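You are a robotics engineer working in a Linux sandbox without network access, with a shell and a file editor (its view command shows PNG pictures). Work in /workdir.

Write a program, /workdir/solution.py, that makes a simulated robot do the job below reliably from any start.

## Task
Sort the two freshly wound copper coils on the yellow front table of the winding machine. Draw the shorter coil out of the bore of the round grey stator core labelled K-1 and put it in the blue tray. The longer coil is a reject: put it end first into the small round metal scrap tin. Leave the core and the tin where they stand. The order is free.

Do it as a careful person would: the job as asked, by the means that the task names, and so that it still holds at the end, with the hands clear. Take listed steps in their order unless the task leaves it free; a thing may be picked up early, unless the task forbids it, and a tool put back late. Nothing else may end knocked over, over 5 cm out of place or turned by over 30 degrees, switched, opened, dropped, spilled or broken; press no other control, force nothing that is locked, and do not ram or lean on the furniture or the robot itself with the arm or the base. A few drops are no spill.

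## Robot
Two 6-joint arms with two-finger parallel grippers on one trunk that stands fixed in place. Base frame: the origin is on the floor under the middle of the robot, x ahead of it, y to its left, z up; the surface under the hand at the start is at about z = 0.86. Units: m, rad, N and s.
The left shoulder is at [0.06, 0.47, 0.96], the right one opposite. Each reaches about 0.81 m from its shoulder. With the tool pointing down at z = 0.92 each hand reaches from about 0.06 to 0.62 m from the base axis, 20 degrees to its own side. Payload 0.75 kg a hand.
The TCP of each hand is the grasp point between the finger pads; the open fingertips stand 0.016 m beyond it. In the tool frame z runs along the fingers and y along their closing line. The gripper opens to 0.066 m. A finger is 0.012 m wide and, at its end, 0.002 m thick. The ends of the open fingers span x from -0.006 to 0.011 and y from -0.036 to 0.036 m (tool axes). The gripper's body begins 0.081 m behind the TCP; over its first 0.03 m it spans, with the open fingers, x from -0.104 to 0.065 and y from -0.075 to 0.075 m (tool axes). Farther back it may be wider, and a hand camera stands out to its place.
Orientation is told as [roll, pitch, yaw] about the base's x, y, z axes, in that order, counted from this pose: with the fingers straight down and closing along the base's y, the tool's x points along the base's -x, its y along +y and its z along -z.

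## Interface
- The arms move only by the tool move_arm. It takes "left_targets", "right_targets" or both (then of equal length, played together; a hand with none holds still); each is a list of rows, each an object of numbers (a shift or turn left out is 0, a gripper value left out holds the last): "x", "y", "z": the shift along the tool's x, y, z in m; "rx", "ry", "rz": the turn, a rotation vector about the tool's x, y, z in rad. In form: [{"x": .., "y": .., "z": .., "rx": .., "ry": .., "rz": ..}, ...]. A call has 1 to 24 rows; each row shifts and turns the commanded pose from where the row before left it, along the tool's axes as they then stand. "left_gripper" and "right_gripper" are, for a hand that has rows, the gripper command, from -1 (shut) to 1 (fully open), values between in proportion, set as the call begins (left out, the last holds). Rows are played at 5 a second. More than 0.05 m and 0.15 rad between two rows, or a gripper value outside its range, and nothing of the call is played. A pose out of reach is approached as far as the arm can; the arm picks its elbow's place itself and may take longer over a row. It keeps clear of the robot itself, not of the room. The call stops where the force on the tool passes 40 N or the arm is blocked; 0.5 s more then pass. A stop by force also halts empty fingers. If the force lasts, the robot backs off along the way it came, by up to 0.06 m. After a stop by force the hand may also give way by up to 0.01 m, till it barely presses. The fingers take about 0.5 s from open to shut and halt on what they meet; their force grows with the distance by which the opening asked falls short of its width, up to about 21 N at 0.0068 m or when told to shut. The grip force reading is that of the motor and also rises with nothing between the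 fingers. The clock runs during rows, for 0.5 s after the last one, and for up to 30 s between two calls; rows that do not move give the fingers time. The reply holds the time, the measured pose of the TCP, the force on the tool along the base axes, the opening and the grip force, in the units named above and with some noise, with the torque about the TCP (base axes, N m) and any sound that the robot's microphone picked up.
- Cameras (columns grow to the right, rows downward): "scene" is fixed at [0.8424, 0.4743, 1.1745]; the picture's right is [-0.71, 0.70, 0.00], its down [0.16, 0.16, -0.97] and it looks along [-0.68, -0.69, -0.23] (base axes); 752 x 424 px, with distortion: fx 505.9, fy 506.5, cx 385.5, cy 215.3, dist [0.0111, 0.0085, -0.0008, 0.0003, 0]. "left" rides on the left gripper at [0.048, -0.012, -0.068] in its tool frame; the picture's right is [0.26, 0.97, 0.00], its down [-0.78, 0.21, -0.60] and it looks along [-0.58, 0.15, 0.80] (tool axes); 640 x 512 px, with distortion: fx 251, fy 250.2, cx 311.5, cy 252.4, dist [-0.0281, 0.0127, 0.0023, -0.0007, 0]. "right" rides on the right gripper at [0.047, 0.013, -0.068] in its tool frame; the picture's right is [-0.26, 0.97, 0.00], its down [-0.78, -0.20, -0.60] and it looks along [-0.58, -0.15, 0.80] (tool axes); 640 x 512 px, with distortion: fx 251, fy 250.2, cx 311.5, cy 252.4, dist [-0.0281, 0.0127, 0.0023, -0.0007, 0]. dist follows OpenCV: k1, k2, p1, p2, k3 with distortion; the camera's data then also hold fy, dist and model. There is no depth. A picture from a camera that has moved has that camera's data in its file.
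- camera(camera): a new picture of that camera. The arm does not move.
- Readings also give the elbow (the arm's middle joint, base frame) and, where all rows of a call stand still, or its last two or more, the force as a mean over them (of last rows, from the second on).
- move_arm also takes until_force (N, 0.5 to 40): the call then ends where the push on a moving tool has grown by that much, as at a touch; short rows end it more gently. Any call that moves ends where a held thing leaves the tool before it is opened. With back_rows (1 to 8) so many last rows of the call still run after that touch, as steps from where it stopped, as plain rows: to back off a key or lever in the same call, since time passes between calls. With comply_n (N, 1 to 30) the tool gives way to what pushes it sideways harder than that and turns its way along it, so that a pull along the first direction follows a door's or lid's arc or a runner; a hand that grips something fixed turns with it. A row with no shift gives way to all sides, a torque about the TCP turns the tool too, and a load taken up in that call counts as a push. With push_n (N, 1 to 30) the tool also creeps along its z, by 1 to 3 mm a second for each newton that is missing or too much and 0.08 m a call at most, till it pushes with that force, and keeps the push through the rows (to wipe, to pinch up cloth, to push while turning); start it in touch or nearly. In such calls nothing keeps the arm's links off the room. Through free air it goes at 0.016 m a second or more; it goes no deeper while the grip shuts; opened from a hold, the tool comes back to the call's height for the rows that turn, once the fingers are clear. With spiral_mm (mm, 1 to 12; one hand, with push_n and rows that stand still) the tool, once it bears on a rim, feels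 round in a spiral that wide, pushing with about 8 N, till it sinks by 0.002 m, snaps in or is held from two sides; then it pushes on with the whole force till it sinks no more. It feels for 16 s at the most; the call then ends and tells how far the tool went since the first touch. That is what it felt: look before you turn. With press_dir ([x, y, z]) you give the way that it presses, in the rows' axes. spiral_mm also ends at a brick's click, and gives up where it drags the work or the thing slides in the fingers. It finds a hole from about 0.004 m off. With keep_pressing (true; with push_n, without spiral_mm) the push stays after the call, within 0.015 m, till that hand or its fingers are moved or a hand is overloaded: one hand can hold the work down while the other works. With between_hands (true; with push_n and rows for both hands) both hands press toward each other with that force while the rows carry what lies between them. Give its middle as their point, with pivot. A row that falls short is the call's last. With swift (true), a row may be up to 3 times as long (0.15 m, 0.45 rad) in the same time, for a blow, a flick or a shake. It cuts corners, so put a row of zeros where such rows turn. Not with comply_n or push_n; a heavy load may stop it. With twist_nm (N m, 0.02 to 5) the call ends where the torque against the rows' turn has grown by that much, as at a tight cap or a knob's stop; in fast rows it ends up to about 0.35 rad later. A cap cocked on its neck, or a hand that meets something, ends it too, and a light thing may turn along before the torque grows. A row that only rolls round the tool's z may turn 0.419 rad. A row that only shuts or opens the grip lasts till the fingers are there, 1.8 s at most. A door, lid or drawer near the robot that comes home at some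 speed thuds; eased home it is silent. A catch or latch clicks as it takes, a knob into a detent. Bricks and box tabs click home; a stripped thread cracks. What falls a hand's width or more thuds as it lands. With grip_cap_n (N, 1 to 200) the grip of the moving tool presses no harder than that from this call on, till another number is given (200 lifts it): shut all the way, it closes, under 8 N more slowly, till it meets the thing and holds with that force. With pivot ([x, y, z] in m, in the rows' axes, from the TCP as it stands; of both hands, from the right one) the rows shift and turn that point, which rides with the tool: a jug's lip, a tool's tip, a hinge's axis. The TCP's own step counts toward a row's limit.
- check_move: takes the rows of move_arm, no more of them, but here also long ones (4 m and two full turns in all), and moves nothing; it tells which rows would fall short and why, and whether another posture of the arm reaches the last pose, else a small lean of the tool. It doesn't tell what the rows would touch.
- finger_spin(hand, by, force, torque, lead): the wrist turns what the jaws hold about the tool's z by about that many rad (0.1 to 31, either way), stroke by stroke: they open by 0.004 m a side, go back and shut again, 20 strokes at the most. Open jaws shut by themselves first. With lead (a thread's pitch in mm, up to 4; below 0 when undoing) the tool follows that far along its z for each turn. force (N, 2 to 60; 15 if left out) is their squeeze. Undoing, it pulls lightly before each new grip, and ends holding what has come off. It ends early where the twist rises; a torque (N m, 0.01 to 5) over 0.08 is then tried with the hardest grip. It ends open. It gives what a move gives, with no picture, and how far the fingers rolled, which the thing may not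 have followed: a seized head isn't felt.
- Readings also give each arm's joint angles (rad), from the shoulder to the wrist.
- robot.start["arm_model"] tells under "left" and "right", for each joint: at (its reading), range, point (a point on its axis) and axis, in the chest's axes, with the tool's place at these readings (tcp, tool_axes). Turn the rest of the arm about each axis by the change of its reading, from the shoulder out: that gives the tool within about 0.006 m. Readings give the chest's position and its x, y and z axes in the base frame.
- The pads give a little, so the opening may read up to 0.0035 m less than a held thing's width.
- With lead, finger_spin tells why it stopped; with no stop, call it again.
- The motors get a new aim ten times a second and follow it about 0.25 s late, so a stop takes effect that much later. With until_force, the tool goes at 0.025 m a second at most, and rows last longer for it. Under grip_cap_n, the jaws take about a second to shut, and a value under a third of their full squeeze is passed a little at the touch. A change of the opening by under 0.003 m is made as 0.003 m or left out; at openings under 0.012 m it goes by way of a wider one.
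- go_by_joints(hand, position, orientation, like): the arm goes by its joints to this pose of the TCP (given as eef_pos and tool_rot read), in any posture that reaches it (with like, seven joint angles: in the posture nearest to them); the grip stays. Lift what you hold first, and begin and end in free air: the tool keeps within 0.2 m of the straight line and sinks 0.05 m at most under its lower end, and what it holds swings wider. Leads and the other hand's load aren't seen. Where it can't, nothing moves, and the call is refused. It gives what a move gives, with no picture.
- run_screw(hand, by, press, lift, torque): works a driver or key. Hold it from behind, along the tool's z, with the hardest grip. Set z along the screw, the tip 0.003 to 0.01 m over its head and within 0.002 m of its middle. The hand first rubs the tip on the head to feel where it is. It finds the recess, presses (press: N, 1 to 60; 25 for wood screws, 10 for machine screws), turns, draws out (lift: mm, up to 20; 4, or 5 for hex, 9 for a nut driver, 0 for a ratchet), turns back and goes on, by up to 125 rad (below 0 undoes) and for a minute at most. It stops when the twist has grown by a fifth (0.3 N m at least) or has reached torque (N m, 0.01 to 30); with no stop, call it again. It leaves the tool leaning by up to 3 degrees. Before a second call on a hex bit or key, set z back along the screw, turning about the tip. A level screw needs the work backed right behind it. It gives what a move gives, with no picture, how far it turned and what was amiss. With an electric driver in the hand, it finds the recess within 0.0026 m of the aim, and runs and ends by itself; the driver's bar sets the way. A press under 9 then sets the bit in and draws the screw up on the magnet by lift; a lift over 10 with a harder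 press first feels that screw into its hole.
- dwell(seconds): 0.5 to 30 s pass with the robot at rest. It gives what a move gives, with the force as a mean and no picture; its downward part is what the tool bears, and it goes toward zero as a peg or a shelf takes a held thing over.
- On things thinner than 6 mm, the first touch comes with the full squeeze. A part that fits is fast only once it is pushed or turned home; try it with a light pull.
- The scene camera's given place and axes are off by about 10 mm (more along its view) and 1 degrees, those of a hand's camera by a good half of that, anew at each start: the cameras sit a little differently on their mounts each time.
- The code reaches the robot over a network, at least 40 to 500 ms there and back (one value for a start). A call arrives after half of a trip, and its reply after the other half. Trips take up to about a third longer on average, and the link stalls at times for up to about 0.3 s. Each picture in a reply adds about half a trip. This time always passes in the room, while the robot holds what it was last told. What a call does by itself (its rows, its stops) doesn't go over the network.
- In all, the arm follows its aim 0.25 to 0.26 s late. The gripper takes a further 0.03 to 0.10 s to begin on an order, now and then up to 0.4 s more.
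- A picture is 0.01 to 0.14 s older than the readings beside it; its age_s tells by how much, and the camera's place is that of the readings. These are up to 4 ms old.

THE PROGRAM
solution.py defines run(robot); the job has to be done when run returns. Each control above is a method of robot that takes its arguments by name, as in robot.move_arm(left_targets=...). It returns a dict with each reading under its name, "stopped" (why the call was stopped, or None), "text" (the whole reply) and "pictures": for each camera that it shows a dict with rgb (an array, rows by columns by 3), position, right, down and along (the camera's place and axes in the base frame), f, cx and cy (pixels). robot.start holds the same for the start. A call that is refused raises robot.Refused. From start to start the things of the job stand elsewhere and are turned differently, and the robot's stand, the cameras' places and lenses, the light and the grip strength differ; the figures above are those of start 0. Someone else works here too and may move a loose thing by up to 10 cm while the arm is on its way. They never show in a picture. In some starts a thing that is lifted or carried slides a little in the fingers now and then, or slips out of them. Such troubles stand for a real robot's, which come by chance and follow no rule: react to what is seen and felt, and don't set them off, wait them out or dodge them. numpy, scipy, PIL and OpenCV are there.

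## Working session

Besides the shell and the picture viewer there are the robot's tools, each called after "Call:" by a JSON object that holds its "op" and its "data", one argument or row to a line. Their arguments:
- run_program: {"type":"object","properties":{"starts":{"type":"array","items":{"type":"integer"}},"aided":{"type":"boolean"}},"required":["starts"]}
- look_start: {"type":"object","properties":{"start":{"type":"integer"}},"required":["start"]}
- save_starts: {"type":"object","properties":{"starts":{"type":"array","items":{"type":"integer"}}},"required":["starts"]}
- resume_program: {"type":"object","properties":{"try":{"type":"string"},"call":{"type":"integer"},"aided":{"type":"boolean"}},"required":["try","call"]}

Start 0 reads:
time_s: 0.0
left_eef_pos: [0.2791, 0.0791, 1.1004]
left_tool_rot: [0.012, 0.005, -0.002]
left_ft_force: [0.9, -0.2, 0.5]
left_ft_torque: [0.08, 0.06, -0.02]
left_opening: 0.0659
left_grasp_force: 0.1
left_joint angles: [1.059, 0.361, 0.0, 0.939, 0.0, 1.855, 1.056]
left_elbow: [0.1392, 0.3289, 1.2201]
right_eef_pos: [0.285, -0.2107, 1.1286]
right_tool_rot: [-0.003, 0.007, 0.0]
right_ft_force: [-0.1, 0.3, 0.0]
right_ft_torque: [-0.03, 0.05, -0.02]
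right_opening: 0.0659
right_grasp_force: 0.0
right_joint angles: [0.855, -0.024, 0.0, 1.368, 0.003, 1.805, 0.855]
right_elbow: [0.0939, -0.4299, 1.2611]
chest position: [0.0001, 0.0, 0.9601]
chest axes: [[1.0, 0.0, 0.0], [0.0, 1.0, 0.0], [0.0, 0.0, 1.0]]
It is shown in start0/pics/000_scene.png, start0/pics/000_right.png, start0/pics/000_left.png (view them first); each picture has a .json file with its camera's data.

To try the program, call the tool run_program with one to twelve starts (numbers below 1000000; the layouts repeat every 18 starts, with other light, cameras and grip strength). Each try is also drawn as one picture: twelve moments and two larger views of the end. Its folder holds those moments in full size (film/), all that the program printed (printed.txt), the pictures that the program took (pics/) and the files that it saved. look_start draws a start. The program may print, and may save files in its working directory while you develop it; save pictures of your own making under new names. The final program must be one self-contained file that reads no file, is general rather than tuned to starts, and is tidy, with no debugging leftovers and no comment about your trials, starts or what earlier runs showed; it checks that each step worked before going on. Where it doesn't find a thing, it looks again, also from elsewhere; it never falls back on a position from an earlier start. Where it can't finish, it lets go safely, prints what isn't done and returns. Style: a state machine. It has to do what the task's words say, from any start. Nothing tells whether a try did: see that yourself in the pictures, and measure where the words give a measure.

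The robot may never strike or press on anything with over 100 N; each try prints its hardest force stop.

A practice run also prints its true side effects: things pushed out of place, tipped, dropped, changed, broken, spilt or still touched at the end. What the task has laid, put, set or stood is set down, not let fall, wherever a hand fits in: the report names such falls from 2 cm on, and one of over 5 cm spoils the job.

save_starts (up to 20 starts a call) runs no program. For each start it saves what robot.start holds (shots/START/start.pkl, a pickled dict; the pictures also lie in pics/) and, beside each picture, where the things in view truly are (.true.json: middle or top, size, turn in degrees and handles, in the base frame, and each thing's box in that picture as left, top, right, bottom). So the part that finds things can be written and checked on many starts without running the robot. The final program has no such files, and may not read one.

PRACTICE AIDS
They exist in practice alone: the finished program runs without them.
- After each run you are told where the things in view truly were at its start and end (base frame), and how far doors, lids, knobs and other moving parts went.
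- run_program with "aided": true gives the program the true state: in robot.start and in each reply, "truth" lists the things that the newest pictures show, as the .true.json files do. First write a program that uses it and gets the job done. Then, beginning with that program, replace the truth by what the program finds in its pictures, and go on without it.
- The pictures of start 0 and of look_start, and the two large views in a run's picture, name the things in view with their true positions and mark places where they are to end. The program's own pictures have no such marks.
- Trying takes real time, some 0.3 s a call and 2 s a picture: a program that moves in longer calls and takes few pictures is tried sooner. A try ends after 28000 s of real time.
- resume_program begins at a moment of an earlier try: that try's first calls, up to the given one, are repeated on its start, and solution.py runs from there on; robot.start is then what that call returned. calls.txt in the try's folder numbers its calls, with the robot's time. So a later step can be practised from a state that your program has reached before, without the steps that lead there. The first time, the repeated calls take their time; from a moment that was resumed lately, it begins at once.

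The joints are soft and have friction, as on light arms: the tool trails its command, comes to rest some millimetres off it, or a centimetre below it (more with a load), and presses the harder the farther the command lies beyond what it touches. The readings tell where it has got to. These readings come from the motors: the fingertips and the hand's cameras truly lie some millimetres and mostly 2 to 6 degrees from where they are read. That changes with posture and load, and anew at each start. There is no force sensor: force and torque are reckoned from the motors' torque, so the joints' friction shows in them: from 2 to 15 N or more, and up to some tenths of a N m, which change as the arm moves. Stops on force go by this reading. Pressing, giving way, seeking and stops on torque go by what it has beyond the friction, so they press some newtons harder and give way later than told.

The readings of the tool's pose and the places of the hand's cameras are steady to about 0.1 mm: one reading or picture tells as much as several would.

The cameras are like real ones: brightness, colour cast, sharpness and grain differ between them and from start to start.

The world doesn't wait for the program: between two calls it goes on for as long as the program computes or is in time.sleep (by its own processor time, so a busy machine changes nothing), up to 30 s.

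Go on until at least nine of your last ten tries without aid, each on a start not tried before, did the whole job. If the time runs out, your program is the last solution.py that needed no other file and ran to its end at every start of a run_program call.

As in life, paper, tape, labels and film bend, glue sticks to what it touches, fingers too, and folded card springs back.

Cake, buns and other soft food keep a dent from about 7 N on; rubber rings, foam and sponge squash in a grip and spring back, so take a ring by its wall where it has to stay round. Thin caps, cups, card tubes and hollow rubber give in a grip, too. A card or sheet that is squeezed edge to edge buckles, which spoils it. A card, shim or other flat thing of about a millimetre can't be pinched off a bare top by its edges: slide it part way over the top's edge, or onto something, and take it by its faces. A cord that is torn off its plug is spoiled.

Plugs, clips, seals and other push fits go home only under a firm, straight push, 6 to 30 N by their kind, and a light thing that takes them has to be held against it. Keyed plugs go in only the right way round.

```bash
cd /workdir; ls -laR . | head -50; cat start0/pics/*.json
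```

```text
.:
total 16
drwxr-xr-x  4 agent agent 4096 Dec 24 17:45 .
drwxr-xr-x 22 root  root  4096 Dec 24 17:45 ..
drwxr-xr-x  2 agent agent 4096 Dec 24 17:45 pics
drwxr-xr-x  3 agent agent 4096 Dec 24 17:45 start0

./pics:
total 8
drwxr-xr-x 2 agent agent 4096 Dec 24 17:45 .
drwxr-xr-x 4 agent agent 4096 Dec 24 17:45 ..

./start0:
total 12
drwxr-xr-x 3 agent agent 4096 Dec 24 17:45 .
drwxr-xr-x 4 agent agent 4096 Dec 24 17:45 ..
drwxr-xr-x 2 agent agent 4096 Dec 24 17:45 pics

./start0/pics:
total 1368
drwxr-xr-x 2 agent agent   4096 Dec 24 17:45 .
drwxr-xr-x 3 agent agent   4096 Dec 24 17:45 ..
-rw-r--r-- 1 agent agent    275 Jan  1  1970 000_left.json
-rw-r--r-- 1 agent agent 498329 Jan  1  1970 000_left.png
-rw-r--r-- 1 agent agent    278 Jan  1  1970 000_right.json
-rw-r--r-- 1 agent agent 458488 Jan  1  1970 000_right.png
-rw-r--r-- 1 agent agent    275 Jan  1  1970 000_scene.json
-rw-r--r-- 1 agent agent 418435 Jan  1  1970 000_scene.png
{"position": [0.2327, 0.0657, 1.1688], "right": [-0.2544, 0.967, 0.0135], "down": [0.7791, 0.1967, 0.5953], "along": [0.573, 0.1619, -0.8033], "f": 251.0, "cx": 311.5, "cy": 252.4, "fy": 250.2, "dist": [-0.0281, 0.0127, 0.0023, -0.0007, 0], "model": "radial", "age_s": 0.034}{"position": [0.2378, -0.1983, 1.197], "right": [0.2545, 0.967, -0.0049], "down": [0.7797, -0.2023, 0.5926], "along": [0.5721, -0.1547, -0.8055], "f": 251.0, "cx": 311.5, "cy": 252.4, "fy": 250.2, "dist": [-0.0281, 0.0127, 0.0023, -0.0007, 0], "model": "radial", "age_s": 0.038}{"position": [0.8424, 0.4743, 1.1745], "right": [-0.7113, 0.7029, 0.0], "down": [0.1582, 0.1601, -0.9743], "along": [-0.6849, -0.693, -0.2251], "f": 505.9, "cx": 385.5, "cy": 215.3, "fy": 506.5, "dist": [0.0111, 0.0085, -0.0008, 0.0003, 0], "model": "radial", "age_s": 0.045}
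```

View /workdir/start0/pics/000_scene.png

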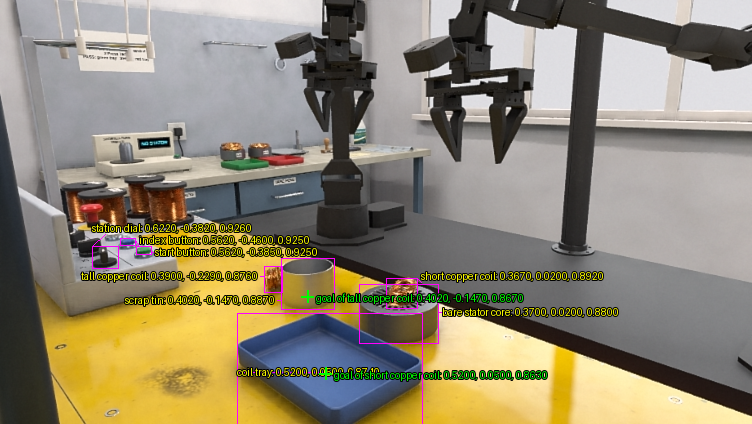

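View /workdir/start0/pics/000_right.png

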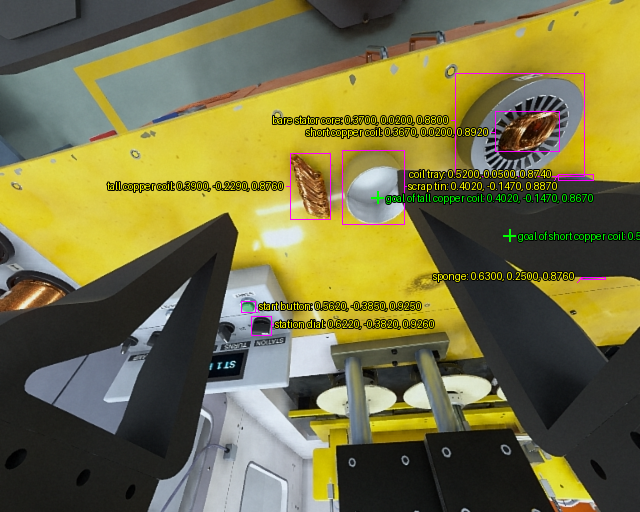

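View /workdir/start0/pics/000_left.png

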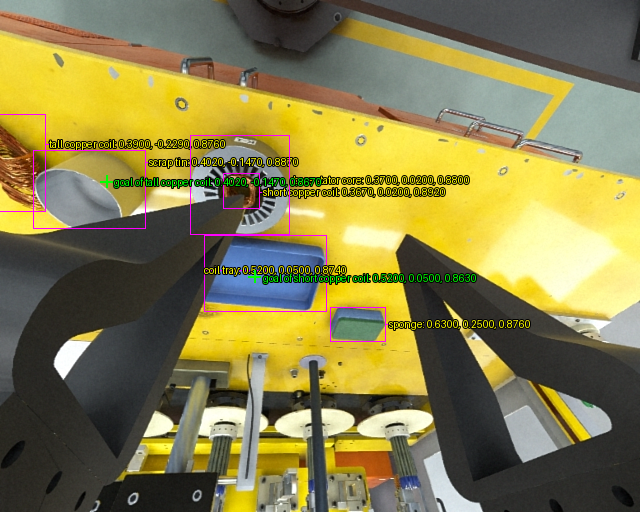

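Call:
{"op": "save_starts", "data": {
  "starts": [0,1,2,3,4,5,6,7,8,9,10,11,12,13,14,15,16,17]
}}

```text
shots/0: start.pkl, pics/000_scene.true.json, pics/000_right.true.json, pics/000_left.true.json
shots/1: start.pkl, pics/000_scene.true.json, pics/000_right.true.json, pics/000_left.true.json
shots/2: start.pkl, pics/000_scene.true.json, pics/000_right.true.json, pics/000_left.true.json
shots/3: start.pkl, pics/000_scene.true.json, pics/000_right.true.json, pics/000_left.true.json
shots/4: start.pkl, pics/000_scene.true.json, pics/000_right.true.json, pics/000_left.true.json
shots/5: start.pkl, pics/000_scene.true.json, pics/000_right.true.json, pics/000_left.true.json
shots/6: start.pkl, pics/000_scene.true.json, pics/000_right.true.json, pics/000_left.true.json
shots/7: start.pkl, pics/000_scene.true.json, pics/000_right.true.json, pics/000_left.true.json
shots/8: start.pkl, pics/000_scene.true.json, pics/000_right.true.json, pics/000_left.true.json
shots/9: start.pkl, pics/000_scene.true.json, pics/000_right.true.json, pics/000_left.true.json
shots/10: start.pkl, pics/000_scene.true.json, pics/000_right.true.json, pics/000_left.true.json
shots/11: start.pkl, pics/000_scene.true.json, pics/000_right.true.json, pics/000_left.true.json
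shots/12: start.pkl, pics/000_scene.true.json, pics/000_right.true.json, pics/000_left.true.json
shots/13: start.pkl, pics/000_scene.true.json, pics/000_right.true.json, pics/000_left.true.json
shots/14: start.pkl, pics/000_scene.true.json, pics/000_right.true.json, pics/000_left.true.json
shots/15: start.pkl, pics/000_scene.true.json, pics/000_right.true.json, pics/000_left.true.json
shots/16: start.pkl, pics/000_scene.true.json, pics/000_right.true.json, pics/000_left.true.json
shots/17: start.pkl, pics/000_scene.true.json, pics/000_right.true.json, pics/000_left.true.json
```

```bash
cd /workdir; ls -R shots | head -40; nproc; free -g; python3 -c "import cv2, scipy, numpy; print(cv2.__version__, scipy.__version__, numpy.__version__)"; python3 --version; pip list 2>/dev/null
```

```text
shots:
0
1
10
11
12
13
14
15
16
17
2
3
4
5
6
7
8
9

shots/0:
pics
start.pkl

shots/0/pics:
000_left.json
000_left.png
000_left.true.json
000_right.json
000_right.png
000_right.true.json
000_scene.json
000_scene.png
000_scene.true.json

shots/1:
pics
start.pkl

shots/1/pics:
2
               total        used        free      shared  buff/cache   available
Mem:               3           0           3           0           0           3
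Swap:              0           0           0
4.12.0 1.16.1 2.3.5
Python 3.13.15
```

```bash
cd /workdir; cat shots/0/pics/000_scene.true.json; echo; cat shots/0/pics/000_left.true.json; echo; python3 -c "
import pickle
d=pickle.load(open('shots/0/start.pkl','rb'))
for k,v in d.items():
    if k=='pictures':
        for c,p in v.items():
            print(c,{a:(b if a!='rgb' else b.shape) for a,b in p.items()})
    else: print(k,repr(v))
"
```

```text
{"time_s": 0.0, "things": [{"name": "short copper coil", "centre": [0.367, 0.02, 0.892], "size": [0.033, 0.037, 0.072], "yaw": -90.0, "tilt": 15, "foot_top_z": [0.852, 0.931], "box": [386, 278, 417, 308]}, {"name": "coil tray", "top": [0.52, 0.05, 0.863], "size": [0.17, 0.11], "yaw": -92.0}, {"name": "tall copper coil", "centre": [0.39, -0.229, 0.876], "size": [0.033, 0.037, 0.098], "yaw": -90.0, "tilt": 90, "foot_top_z": [0.86, 0.893], "box": [264, 266, 282, 292]}, {"name": "scrap tin", "centre": [0.402, -0.147, 0.887], "size": [0.08, 0.08, 0.055], "yaw": -11.0, "tilt": 0, "foot_top_z": [0.86, 0.915], "box": [281, 258, 334, 309]}, {"name": "bare stator core", "centre": [0.37, 0.02, 0.88], "size": [0.11, 0.11, 0.04], "yaw": -90.0, "tilt": 0, "foot_top_z": [0.86, 0.9], "box": [359, 284, 438, 343]}, {"name": "coil tray", "centre": [0.52, 0.05, 0.874], "size": [0.19, 0.13, 0.028], "yaw": -90.0, "tilt": 0, "foot_top_z": [0.86, 0.888], "box": [237, 313, 422, 431]}, {"name": "start button", "centre": [0.562, -0.385, 0.925], "handles": [[0.562, -0.385, 0.929]], "moves": "slides", "axis": [0.0, 0.0, -1.0], "now": -0.0, "shut_open": [0.0, 0.005], "box": [136, 246, 151, 254]}, {"name": "index button", "centre": [0.562, -0.46, 0.925], "handles": [[0.562, -0.46, 0.929]], "moves": "slides", "axis": [0.0, 0.0, -1.0], "now": -0.0, "shut_open":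 [0.0, 0.005], "box": [120, 238, 135, 245]}, {"name": "station dial", "centre": [0.622, -0.382, 0.926], "handles": [[0.622, -0.382, 0.933]], "moves": "turns", "axis": [0.0, 0.0, -1.0], "pivot": [0.622, -0.382, 0.915], "now": 0.0, "shut_open": [0.0, 150.0], "box": [92, 246, 118, 268]}, {"name": "sponge", "centre": [0.63, 0.25, 0.876], "corners": [[0.66, 0.205, 0.863], [0.66, 0.295, 0.863], [0.6, 0.295, 0.863], [0.6, 0.205, 0.889]], "top_z": 0.892}]}
{"time_s": 0.0, "things": [{"name": "short copper coil", "centre": [0.367, 0.02, 0.892], "size": [0.033, 0.037, 0.072], "yaw": -90.0, "tilt": 15, "foot_top_z": [0.852, 0.931], "box": [223, 173, 259, 208]}, {"name": "coil tray", "top": [0.52, 0.05, 0.863], "size": [0.17, 0.11], "yaw": -92.0}, {"name": "tall copper coil", "centre": [0.39, -0.229, 0.876], "size": [0.033, 0.037, 0.098], "yaw": -90.0, "tilt": 90, "foot_top_z": [0.86, 0.893], "box": [-21, 114, 45, 211]}, {"name": "scrap tin", "centre": [0.402, -0.147, 0.887], "size": [0.08, 0.08, 0.055], "yaw": -11.0, "tilt": 0, "foot_top_z": [0.86, 0.915], "box": [33, 150, 145, 228]}, {"name": "bare stator core", "centre": [0.37, 0.02, 0.88], "size": [0.11, 0.11, 0.04], "yaw": -90.0, "tilt": 0, "foot_top_z": [0.86, 0.9], "box": [190, 135, 289, 234]}, {"name": "coil tray", "centre": [0.52, 0.05, 0.874], "size": [0.19, 0.13, 0.028], "yaw": -90.0, "tilt": 0, "foot_top_z": [0.86, 0.888], "box": [204, 235, 326, 311]}, {"name": "start button", "centre": [0.562, -0.385, 0.925], "handles": [[0.562, -0.385, 0.929]], "moves": "slides", "axis": [0.0, 0.0, -1.0], "now": -0.0, "shut_open": [0.0, 0.005]}, {"name": "index button", "centre": [0.562, -0.46, 0.925], "handles": [[0.562, -0.46, 0.929]], "moves": "slides", "axis": [0.0, 0.0, -1.0], "now": -0.0, "shut_open": [0.0, 0.005]}, {"name": "station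 dial", "centre": [0.622, -0.382, 0.926], "handles": [[0.622, -0.382, 0.933]], "moves": "turns", "axis": [0.0, 0.0, -1.0], "pivot": [0.622, -0.382, 0.915], "now": 0.0, "shut_open": [0.0, 150.0]}, {"name": "sponge", "centre": [0.63, 0.25, 0.876], "corners": [[0.66, 0.205, 0.863], [0.66, 0.295, 0.863], [0.6, 0.295, 0.863], [0.6, 0.205, 0.889]], "top_z": 0.892, "box": [330, 307, 385, 341]}]}
stopped None
text 'time_s: 0.0\nleft_eef_pos: [0.2791, 0.0791, 1.1004]\nleft_tool_rot: [0.012, 0.005, -0.002]\nleft_ft_force: [0.9, -0.2, 0.5]\nleft_ft_torque: [0.08, 0.06, -0.02]\nleft_opening: 0.0659\nleft_grasp_force: 0.1\nleft_joint angles: [1.059, 0.361, 0.0, 0.939, 0.0, 1.855, 1.056]\nleft_elbow: [0.1392, 0.3289, 1.2201]\nright_eef_pos: [0.285, -0.2107, 1.1286]\nright_tool_rot: [-0.003, 0.007, 0.0]\nright_ft_force: [-0.1, 0.3, 0.0]\nright_ft_torque: [-0.03, 0.05, -0.02]\nright_opening: 0.0659\nright_grasp_force: 0.0\nright_joint angles: [0.855, -0.024, 0.0, 1.368, 0.003, 1.805, 0.855]\nright_elbow: [0.0939, -0.4299, 1.2611]\nchest position: [0.0001, 0.0, 0.9601]\nchest axes: [[1.0, 0.0, 0.0], [0.0, 1.0, 0.0], [0.0, 0.0, 1.0]]'
time_s 0.0
left_eef_pos [0.2791, 0.0791, 1.1004]
left_tool_rot [0.012, 0.005, -0.002]
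left_ft_force [0.9, -0.2, 0.5]
left_ft_torque [0.08, 0.06, -0.02]
left_opening 0.0659
left_grasp_force 0.1
left_joint angles [1.059, 0.361, 0.0, 0.939, 0.0, 1.855, 1.056]
left_elbow [0.1392, 0.3289, 1.2201]
right_eef_pos [0.285, -0.2107, 1.1286]
right_tool_rot [-0.003, 0.007, 0.0]
right_ft_force [-0.1, 0.3, 0.0]
right_ft_torque [-0.03, 0.05, -0.02]
right_opening 0.0659
right_grasp_force 0.0
right_joint angles [0.855, -0.024, 0.0, 1.368, 0.003, 1.805, 0.855]
right_elbow [0.0939, -0.4299, 1.2611]
chest position [0.0001, 0.0, 0.9601]
chest axes [[1.0, 0.0, 0.0], [0.0, 1.0, 0.0], [0.0, 0.0, 1.0]]
scene {'position': array([0.8424, 0.4743, 1.1745]), 'right': array([-0.7113,  0.7029,  0.    ]), 'down': array([ 0.1582,  0.1601, -0.9743]), 'along': array([-0.6849, -0.693 , -0.2251]), 'f': 505.9, 'cx': 385.5, 'cy': 215.3, 'fy': 506.5, 'dist': array([ 0.0111,  0.0085, -0.0008,  0.0003,  0.    ]), 'model': 'radial', 'age_s': 0.045, 'rgb': (424, 752, 3)}
right {'position': array([ 0.2378, -0.1983,  1.197 ]), 'right': array([ 0.2545,  0.967 , -0.0049]), 'down': array([ 0.7797, -0.2023,  0.5926]), 'along': array([ 0.5721, -0.1547, -0.8055]), 'f': 251.0, 'cx': 311.5, 'cy': 252.4, 'fy': 250.2, 'dist': array([-0.0281,  0.0127,  0.0023, -0.0007,  0.    ]), 'model': 'radial', 'age_s': 0.038, 'rgb': (512, 640, 3)}
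left {'position': array([0.2327, 0.0657, 1.1688]), 'right': array([-0.2544,  0.967 ,  0.0135]), 'down': array([0.7791, 0.1967, 0.5953]), 'along': array([ 0.573 ,  0.1619, -0.8033]), 'f': 251.0, 'cx': 311.5, 'cy': 252.4, 'fy': 250.2, 'dist': array([-0.0281,  0.0127,  0.0023, -0.0007,  0.    ]), 'model': 'radial', 'age_s': 0.034, 'rgb': (512, 640, 3)}
arm_model {'left': {'at': [1.05976, 0.36093, 0.0, 0.93846, -0.00017, 1.85563, 1.05645], 'range': [[-3.05433, 3.05433], [-1.81514, 1.22173], [0.0, 0.0], [0.03491, 3.10669], [-3.05433, 3.05433], [-1.8326, 2.19911], [-3.05433, 3.05433]], 'point': [[0.06, 0.47, -0.048], [0.06, 0.47, 0.0], [0.06, 0.47, 0.0], [0.139, 0.329, 0.2596], [0.2333, 0.1609, 0.3133], [0.2804, 0.0769, 0.3401], [0.2797, 0.0781, 0.2354]], 'axis': [[0.0, 0.0, -1.0], [0.8723, 0.489, 0.0], [0.0, 0.0, 0.0], [0.8723, 0.489, 0.0], [-0.4711, 0.8403, -0.2682], [0.8723, 0.489, 0.0002], [0.0064, -0.0117, 0.9999]], 'slides': [False, False, False, False, False, False, False], 'tcp': [0.2792, 0.0792, 0.1404], 'tool_axes': [[-1.0, 0.0025, 0.0056], [0.0026, 0.9999, 0.0117], [-0.0056, 0.0117, -0.9999]]}, 'right': {'at': [0.85469, -0.02356, 0.0, 1.36851, 0.00314, 1.80467, 0.85451], 'range': [[-3.05433, 3.05433], [-1.81514, 1.22173], [0.0, 0.0], [0.03491, 3.10669], [-3.05433, 3.05433], [-1.8326, 2.19911], [-3.05433, 3.05433]], 'point': [[0.06, -0.47, -0.0481], [0.06, -0.47, 0.0], [0.06, -0.47, 0.0], [0.0944, -0.4304, 0.3013], [0.2224, -0.2834, 0.3461], [0.2864, -0.2099, 0.3685], [0.2856, -0.2103, 0.2638]], 'axis': [[0.0, 0.0, 1.0], [-0.7544, 0.6564, 0.0], [0.0, 0.0, 0.0], [-0.7544, 0.6564, 0.0], [0.6398, 0.7352, 0.2239], [-0.7548, 0.6559, 0.003], [-0.0076, -0.0041, -1.0]], 'slides': [False, False, False, False, False, False, False], 'tcp': [0.2849, -0.2107, 0.1688], 'tool_axes':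 [[-1.0, -0.0001, 0.0068], [-0.0001, 1.0, -0.0041], [-0.0068, -0.0041, -1.0]]}}
```

```bash
cd /workdir; python3 -c "
import pickle,json
import numpy as np
for s in range(18):
    d=pickle.load(open(f'shots/{s}/start.pkl','rb'))
    T={}
    for c in ['scene','left','right']:
        for t in json.load(open(f'shots/{s}/pics/000_{c}.true.json'))['things']:
            if 'centre' in t: T[t['name']]=t
    print('---',s, d['left_eef_pos'],d['left_tool_rot'],d['right_eef_pos'],d['right_tool_rot'], d['chest position'], d['pictures']['scene']['position'], d['pictures']['scene']['f'], d['pictures']['left']['f'])
    for n,t in T.items():
        if n in ('start button','index button','station dial'):
            if n=='start button': print('   ',n,t['centre'])
            continue
        print('   ',n,t['centre'],t.get('size'),t.get('yaw'),t.get('tilt'),t.get('foot_top_z'))
"
python3 -c "
from PIL import Image
for c in ['scene','left','right']:
    ims=[Image.open(f'/workdir/shots/{s}/pics/000_{c}.png') for s in range(18)]
    w,h=ims[0].size
    for k in range(2):
        M=Image.new('RGB',(w*3,h*3))
        for i in range(9): M.paste(ims[k*9+i],((i%3)*w,(i//3)*h))
        M.save(f'/workdir/pics/m_{c}_{k}.png')
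"
```

```text
--- 0 [0.2791, 0.0791, 1.1004] [0.012, 0.005, -0.002] [0.285, -0.2107, 1.1286] [-0.003, 0.007, 0.0] [0.0001, 0.0, 0.9601] [0.8424 0.4743 1.1745] 505.9 251.0
    short copper coil [0.367, 0.02, 0.892] [0.033, 0.037, 0.072] -90.0 15 [0.852, 0.931]
    tall copper coil [0.39, -0.229, 0.876] [0.033, 0.037, 0.098] -90.0 90 [0.86, 0.893]
    scrap tin [0.402, -0.147, 0.887] [0.08, 0.08, 0.055] -11.0 0 [0.86, 0.915]
    bare stator core [0.37, 0.02, 0.88] [0.11, 0.11, 0.04] -90.0 0 [0.86, 0.9]
    coil tray [0.52, 0.05, 0.874] [0.19, 0.13, 0.028] -90.0 0 [0.86, 0.888]
    start button [0.562, -0.385, 0.925]
    sponge [0.63, 0.25, 0.876] None None None None
--- 1 [0.2629, 0.1231, 1.1018] [0.009, 0.003, 0.0] [0.2646, -0.1192, 1.1011] [-0.009, 0.005, 0.004] [0.0, -0.0002, 0.96] [0.8961 0.4711 1.2046] 498.9 251.0
    short copper coil [0.367, 0.07, 0.892] [0.033, 0.037, 0.072] -90.0 15 [0.852, 0.931]
    tall copper coil [0.39, -0.179, 0.876] [0.033, 0.037, 0.098] -90.0 90 [0.86, 0.893]
    scrap tin [0.524, -0.098, 0.887] [0.08, 0.08, 0.055] -151.0 0 [0.86, 0.915]
    bare stator core [0.37, 0.07, 0.88] [0.11, 0.11, 0.04] -90.0 0 [0.86, 0.9]
    coil tray [0.52, 0.1, 0.874] [0.19, 0.13, 0.028] -90.0 0 [0.86, 0.888]
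    start button [0.562, -0.335, 0.925]
--- 2 [0.3071, 0.1776, 1.1014] [0.01, 0.007, 0.0] [0.2794, -0.0792, 1.1008] [-0.011, 0.005, 0.0] [0.0001, -0.0, 0.96] [ 0.8624 -0.4491  1.2316] 537.3 251.0
    short copper coil [0.367, 0.12, 0.892] [0.033, 0.037, 0.072] -90.0 15 [0.852, 0.931]
    tall copper coil [0.39, -0.129, 0.876] [0.033, 0.037, 0.098] -90.0 90 [0.86, 0.893]
    scrap tin [0.371, -0.025, 0.887] [0.08, 0.08, 0.055] -109.0 0 [0.86, 0.915]
    bare stator core [0.37, 0.12, 0.88] [0.11, 0.11, 0.04] -90.0 0 [0.86, 0.9]
    coil tray [0.52, 0.15, 0.874] [0.19, 0.13, 0.028] -90.0 0 [0.86, 0.888]
    start button [0.562, -0.285, 0.925]
    sponge [0.63, 0.35, 0.876] None None None None
--- 3 [0.2722, 0.1014, 1.1006] [0.01, 0.007, 0.0] [0.3114, -0.1692, 1.1009] [-0.008, 0.007, 0.0] [0.0001, -0.0, 0.96] [0.7236 0.5358 1.31  ] 483.2 251.0
    short copper coil [0.317, 0.07, 0.892] [0.033, 0.037, 0.072] -90.0 15 [0.852, 0.931]
    tall copper coil [0.34, -0.179, 0.876] [0.033, 0.037, 0.098] -90.0 90 [0.86, 0.893]
    scrap tin [0.341, -0.071, 0.887] [0.08, 0.08, 0.055] 119.0 0 [0.86, 0.915]
    bare stator core [0.32, 0.07, 0.88] [0.11, 0.11, 0.04] -90.0 0 [0.86, 0.9]
    coil tray [0.47, 0.1, 0.874] [0.19, 0.13, 0.028] -90.0 0 [0.86, 0.888]
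    start button [0.512, -0.335, 0.925]
    turns dial [0.572, -0.407, 0.926] None None None None
    reset button [0.512, -0.485, 0.925] None None None None
    sponge [0.58, 0.3, 0.876] None None None None
    forms switch [0.572, -0.482, 0.926] None None None None
--- 4 [0.2789, 0.0804, 1.1008] [0.012, 0.007, 0.0] [0.3067, -0.1772, 1.102] [-0.007, 0.005, 0.002] [-0.0, 0.0, 0.9599] [0.5681 0.6917 1.2118] 509.0 251.0
    short copper coil [0.367, 0.07, 0.892] [0.033, 0.037, 0.072] -90.0 15 [0.852, 0.931]
    tall copper coil [0.39, -0.179, 0.876] [0.033, 0.037, 0.098] -90.0 90 [0.86, 0.893]
    scrap tin [0.517, -0.117, 0.887] [0.08, 0.08, 0.055] 51.0 0 [0.86, 0.915]
    bare stator core [0.37, 0.07, 0.88] [0.11, 0.11, 0.04] -90.0 0 [0.86, 0.9]
    coil tray [0.52, 0.1, 0.874] [0.19, 0.13, 0.028] -90.0 0 [0.86, 0.888]
    start button [0.562, -0.335, 0.925]
    turns dial [0.622, -0.407, 0.926] None None None None
    reset button [0.562, -0.485, 0.925] None None None None
--- 5 [0.2717, 0.1023, 1.1011] [0.012, 0.007, -0.002] [0.3022, -0.185, 1.1015] [-0.01, 0.005, 0.002] [-0.0001, -0.0, 0.9599] [0.7259 0.5482 1.2967] 484.9 251.0
    short copper coil [0.317, 0.07, 0.892] [0.033, 0.037, 0.072] -90.0 15 [0.852, 0.931]
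    tall copper coil [0.34, -0.179, 0.876] [0.033, 0.037, 0.098] -90.0 90 [0.86, 0.893]
    scrap tin [0.259, -0.064, 0.887] [0.08, 0.08, 0.055] -5.0 0 [0.86, 0.915]
    bare stator core [0.32, 0.07, 0.88] [0.11, 0.11, 0.04] -90.0 0 [0.86, 0.9]
    coil tray [0.47, 0.1, 0.874] [0.19, 0.13, 0.028] -90.0 0 [0.86, 0.888]
    start button [0.512, -0.335, 0.925]
    turns dial [0.572, -0.407, 0.926] None None None None
    reset button [0.512, -0.485, 0.925] None None None None
    sponge [0.58, 0.3, 0.876] None None None None
    forms switch [0.572, -0.482, 0.926] None None None None
--- 6 [0.2605, 0.1284, 1.1343] [0.009, 0.003, 0.0] [0.2706, -0.1051, 1.1373] [-0.01, 0.005, 0.0] [0.0002, -0.0001, 0.9601] [ 0.5724 -0.6086  1.331 ] 528.3 251.0
    short copper coil [0.417, 0.12, 0.892] [0.033, 0.037, 0.072] -90.0 15 [0.852, 0.931]
    tall copper coil [0.44, -0.129, 0.876] [0.033, 0.037, 0.098] -90.0 90 [0.86, 0.893]
    scrap tin [0.424, -0.007, 0.887] [0.08, 0.08, 0.055] -94.0 0 [0.86, 0.915]
    bare stator core [0.42, 0.12, 0.88] [0.11, 0.11, 0.04] -90.0 0 [0.86, 0.9]
    coil tray [0.572, 0.17, 0.874] [0.19, 0.13, 0.028] -89.0 0 [0.86, 0.888]
    start button [0.612, -0.285, 0.925]
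--- 7 [0.2782, 0.084, 1.101] [0.011, 0.005, 0.0] [0.2958, -0.1953, 1.1025] [-0.007, 0.005, 0.0] [0.0001, -0.0, 0.9597] [0.9307 0.4255 1.2561] 491.9 251.0
    short copper coil [0.417, 0.02, 0.892] [0.033, 0.037, 0.072] -90.0 15 [0.852, 0.931]
    tall copper coil [0.44, -0.229, 0.876] [0.033, 0.037, 0.098] -90.0 90 [0.86, 0.893]
    scrap tin [0.539, -0.149, 0.887] [0.08, 0.08, 0.055] -93.0 0 [0.86, 0.915]
    bare stator core [0.42, 0.02, 0.88] [0.11, 0.11, 0.04] -90.0 0 [0.86, 0.9]
    coil tray [0.566, 0.077, 0.874] [0.19, 0.13, 0.028] -89.0 0 [0.86, 0.888]
    start button [0.612, -0.385, 0.925]
--- 8 [0.2782, 0.0815, 1.1012] [0.009, 0.005, 0.0] [0.2994, -0.1901, 1.1293] [-0.011, 0.007, 0.0] [-0.0002, 0.0, 0.96] [0.8679 0.5401 1.1815] 513.1 251.0
    short copper coil [0.417, 0.07, 0.892] [0.033, 0.037, 0.072] -90.0 15 [0.852, 0.931]
    tall copper coil [0.44, -0.179, 0.876] [0.033, 0.037, 0.098] -90.0 90 [0.86, 0.893]
    scrap tin [0.556, -0.11, 0.887] [0.08, 0.08, 0.055] -82.0 0 [0.86, 0.915]
    bare stator core [0.42, 0.07, 0.88] [0.11, 0.11, 0.04] -90.0 0 [0.86, 0.9]
    coil tray [0.572, 0.067, 0.874] [0.19, 0.13, 0.028] 100.0 0 [0.86, 0.888]
    start button [0.612, -0.335, 0.925]
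--- 9 [0.2662, 0.1159, 1.1011] [0.011, 0.007, -0.002] [0.2634, -0.1209, 1.131] [-0.011, 0.005, 0.0] [0.0001, -0.0001, 0.9599] [ 0.9188 -0.4365  1.2058] 545.0 251.0
    short copper coil [0.367, 0.07, 0.892] [0.033, 0.037, 0.072] -90.0 15 [0.852, 0.931]
    tall copper coil [0.39, -0.179, 0.876] [0.033, 0.037, 0.098] -90.0 90 [0.86, 0.893]
    scrap tin [0.494, -0.005, 0.887] [0.08, 0.08, 0.055] 103.0 0 [0.86, 0.915]
    bare stator core [0.37, 0.07, 0.88] [0.11, 0.11, 0.04] -90.0 0 [0.86, 0.9]
    coil tray [0.517, 0.163, 0.874] [0.19, 0.13, 0.028] 91.0 0 [0.86, 0.888]
    start button [0.562, -0.335, 0.925]
--- 10 [0.2868, 0.044, 1.1005] [0.01, 0.007, -0.002] [0.3042, -0.1816, 1.1014] [-0.009, 0.007, 0.002] [-0.0001, 0.0001, 0.96] [ 0.8512 -0.52    1.3195] 544.9 251.0
    short copper coil [0.367, 0.02, 0.892] [0.033, 0.037, 0.072] -90.0 15 [0.852, 0.931]
    tall copper coil [0.39, -0.229, 0.876] [0.033, 0.037, 0.098] -90.0 90 [0.86, 0.893]
    scrap tin [0.375, -0.107, 0.887] [0.08, 0.08, 0.055] -23.0 0 [0.86, 0.915]
    bare stator core [0.37, 0.02, 0.88] [0.11, 0.11, 0.04] -90.0 0 [0.86, 0.9]
    coil tray [0.52, 0.05, 0.874] [0.19, 0.13, 0.028] -90.0 0 [0.86, 0.888]
    start button [0.562, -0.385, 0.925]
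--- 11 [0.2784, 0.0832, 1.1005] [0.012, 0.005, 0.0] [0.2652, -0.1165, 1.1013] [-0.009, 0.003, 0.0] [-0.0001, -0.0, 0.96] [ 0.6051 -0.6819  1.2345] 541.5 251.0
    short copper coil [0.367, 0.07, 0.892] [0.033, 0.037, 0.072] -90.0 15 [0.852, 0.931]
    tall copper coil [0.39, -0.179, 0.876] [0.033, 0.037, 0.098] -90.0 90 [0.86, 0.893]
    scrap tin [0.362, -0.057, 0.887] [0.08, 0.08, 0.055] -115.0 0 [0.86, 0.915]
    bare stator core [0.37, 0.07, 0.88] [0.11, 0.11, 0.04] -90.0 0 [0.86, 0.9]
    coil tray [0.524, 0.094, 0.874] [0.19, 0.13, 0.028] 77.0 0 [0.86, 0.888]
    start button [0.562, -0.335, 0.925]
--- 12 [0.2691, 0.1079, 1.1016] [0.009, 0.007, -0.002] [0.2622, -0.1242, 1.1019] [-0.009, 0.004, 0.0] [0.0, 0.0001, 0.96] [ 0.7184 -0.9736  1.3013] 567.6 251.0
    short copper coil [0.317, 0.07, 0.892] [0.033, 0.037, 0.072] -90.0 15 [0.852, 0.931]
    tall copper coil [0.34, -0.179, 0.876] [0.033, 0.037, 0.098] -90.0 90 [0.86, 0.893]
    scrap tin [0.353, -0.079, 0.887] [0.08, 0.08, 0.055] -63.0 0 [0.86, 0.915]
    bare stator core [0.32, 0.07, 0.88] [0.11, 0.11, 0.04] -90.0 0 [0.86, 0.9]
    coil tray [0.47, 0.1, 0.874] [0.19, 0.13, 0.028] -90.0 0 [0.86, 0.888]
    start button [0.512, -0.335, 0.925]
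    sponge [0.58, 0.3, 0.876] None None None None
--- 13 [0.2781, 0.0833, 1.1008] [0.011, 0.005, -0.002] [0.2652, -0.118, 1.1018] [-0.007, 0.003, 0.003] [-0.0, 0.0001, 0.9601] [0.604  0.6567 1.2565] 486.1 251.0
    short copper coil [0.367, 0.07, 0.892] [0.033, 0.037, 0.072] -90.0 15 [0.852, 0.931]
    tall copper coil [0.39, -0.179, 0.876] [0.033, 0.037, 0.098] -90.0 90 [0.86, 0.893]
    scrap tin [0.508, -0.067, 0.887] [0.08, 0.08, 0.055] 161.0 0 [0.86, 0.915]
    bare stator core [0.37, 0.07, 0.88] [0.11, 0.11, 0.04] -90.0 0 [0.86, 0.9]
    coil tray [0.52, 0.107, 0.874] [0.19, 0.13, 0.028] 95.0 0 [0.86, 0.888]
    start button [0.562, -0.335, 0.925]
--- 14 [0.2721, 0.1009, 1.101] [0.01, 0.005, 0.0] [0.3028, -0.1842, 1.1019] [-0.009, 0.005, 0.002] [-0.0001, 0.0001, 0.96] [0.259  0.6867 1.279 ] 514.3 251.0
    short copper coil [0.367, 0.07, 0.892] [0.033, 0.037, 0.072] -90.0 15 [0.852, 0.931]
    tall copper coil [0.39, -0.179, 0.876] [0.033, 0.037, 0.098] -90.0 90 [0.86, 0.893]
    scrap tin [0.439, -0.093, 0.887] [0.08, 0.08, 0.055] 106.0 0 [0.86, 0.915]
    bare stator core [0.37, 0.07, 0.88] [0.11, 0.11, 0.04] -90.0 0 [0.86, 0.9]
    coil tray [0.52, 0.1, 0.874] [0.19, 0.13, 0.028] -90.0 0 [0.86, 0.888]
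    start button [0.562, -0.335, 0.925]
    turns dial [0.622, -0.407, 0.926] None None None None
    reset button [0.562, -0.485, 0.925] None None None None
--- 15 [0.2676, 0.1126, 1.1219] [0.009, 0.007, -0.003] [0.2769, -0.0881, 1.1008] [-0.01, 0.005, 0.0] [0.0, -0.0001, 0.9598] [0.013  0.6942 1.158 ] 567.6 251.0
    short copper coil [0.367, 0.12, 0.892] [0.033, 0.037, 0.072] -90.0 15 [0.852, 0.931]
    tall copper coil [0.39, -0.129, 0.876] [0.033, 0.037, 0.098] -90.0 90 [0.86, 0.893]
    scrap tin [0.498, -0.111, 0.887] [0.08, 0.08, 0.055] -94.0 0 [0.86, 0.915]
    bare stator core [0.37, 0.12, 0.88] [0.11, 0.11, 0.04] -90.0 0 [0.86, 0.9]
    coil tray [0.52, 0.15, 0.874] [0.19, 0.13, 0.028] -90.0 0 [0.86, 0.888]
    start button [0.562, -0.285, 0.925]
--- 16 [0.2833, 0.0637, 1.1004] [0.01, 0.007, -0.002] [0.3067, -0.1778, 1.131] [-0.009, 0.007, 0.002] [0.0001, -0.0002, 0.96] [0.5778 0.6511 1.1716] 527.1 251.0
    short copper coil [0.367, 0.02, 0.892] [0.033, 0.037, 0.072] -90.0 15 [0.852, 0.931]
    tall copper coil [0.39, -0.229, 0.876] [0.033, 0.037, 0.098] -90.0 90 [0.86, 0.893]
    scrap tin [0.524, -0.229, 0.887] [0.08, 0.08, 0.055] 94.0 0 [0.86, 0.915]
    bare stator core [0.37, 0.02, 0.88] [0.11, 0.11, 0.04] -90.0 0 [0.86, 0.9]
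    coil tray [0.52, 0.05, 0.874] [0.19, 0.13, 0.028] -90.0 0 [0.86, 0.888]
    start button [0.562, -0.385, 0.925]
--- 17 [0.2804, 0.0744, 1.1005] [0.012, 0.005, -0.002] [0.2611, -0.1262, 1.101] [-0.009, 0.005, 0.002] [0.0, 0.0, 0.96] [0.813  0.486  1.2357] 493.1 251.0
    short copper coil [0.317, 0.07, 0.892] [0.033, 0.037, 0.072] -90.0 15 [0.852, 0.931]
    tall copper coil [0.34, -0.179, 0.876] [0.033, 0.037, 0.098] -90.0 90 [0.86, 0.893]
    scrap tin [0.464, -0.07, 0.887] [0.08, 0.08, 0.055] 123.0 0 [0.86, 0.915]
    bare stator core [0.32, 0.07, 0.88] [0.11, 0.11, 0.04] -90.0 0 [0.86, 0.9]
    coil tray [0.47, 0.1, 0.874] [0.19, 0.13, 0.028] -90.0 0 [0.86, 0.888]
    start button [0.512, -0.335, 0.925]
    sponge [0.58, 0.3, 0.876] None None None None
    turns dial [0.572, -0.407, 0.926] None None None None
```

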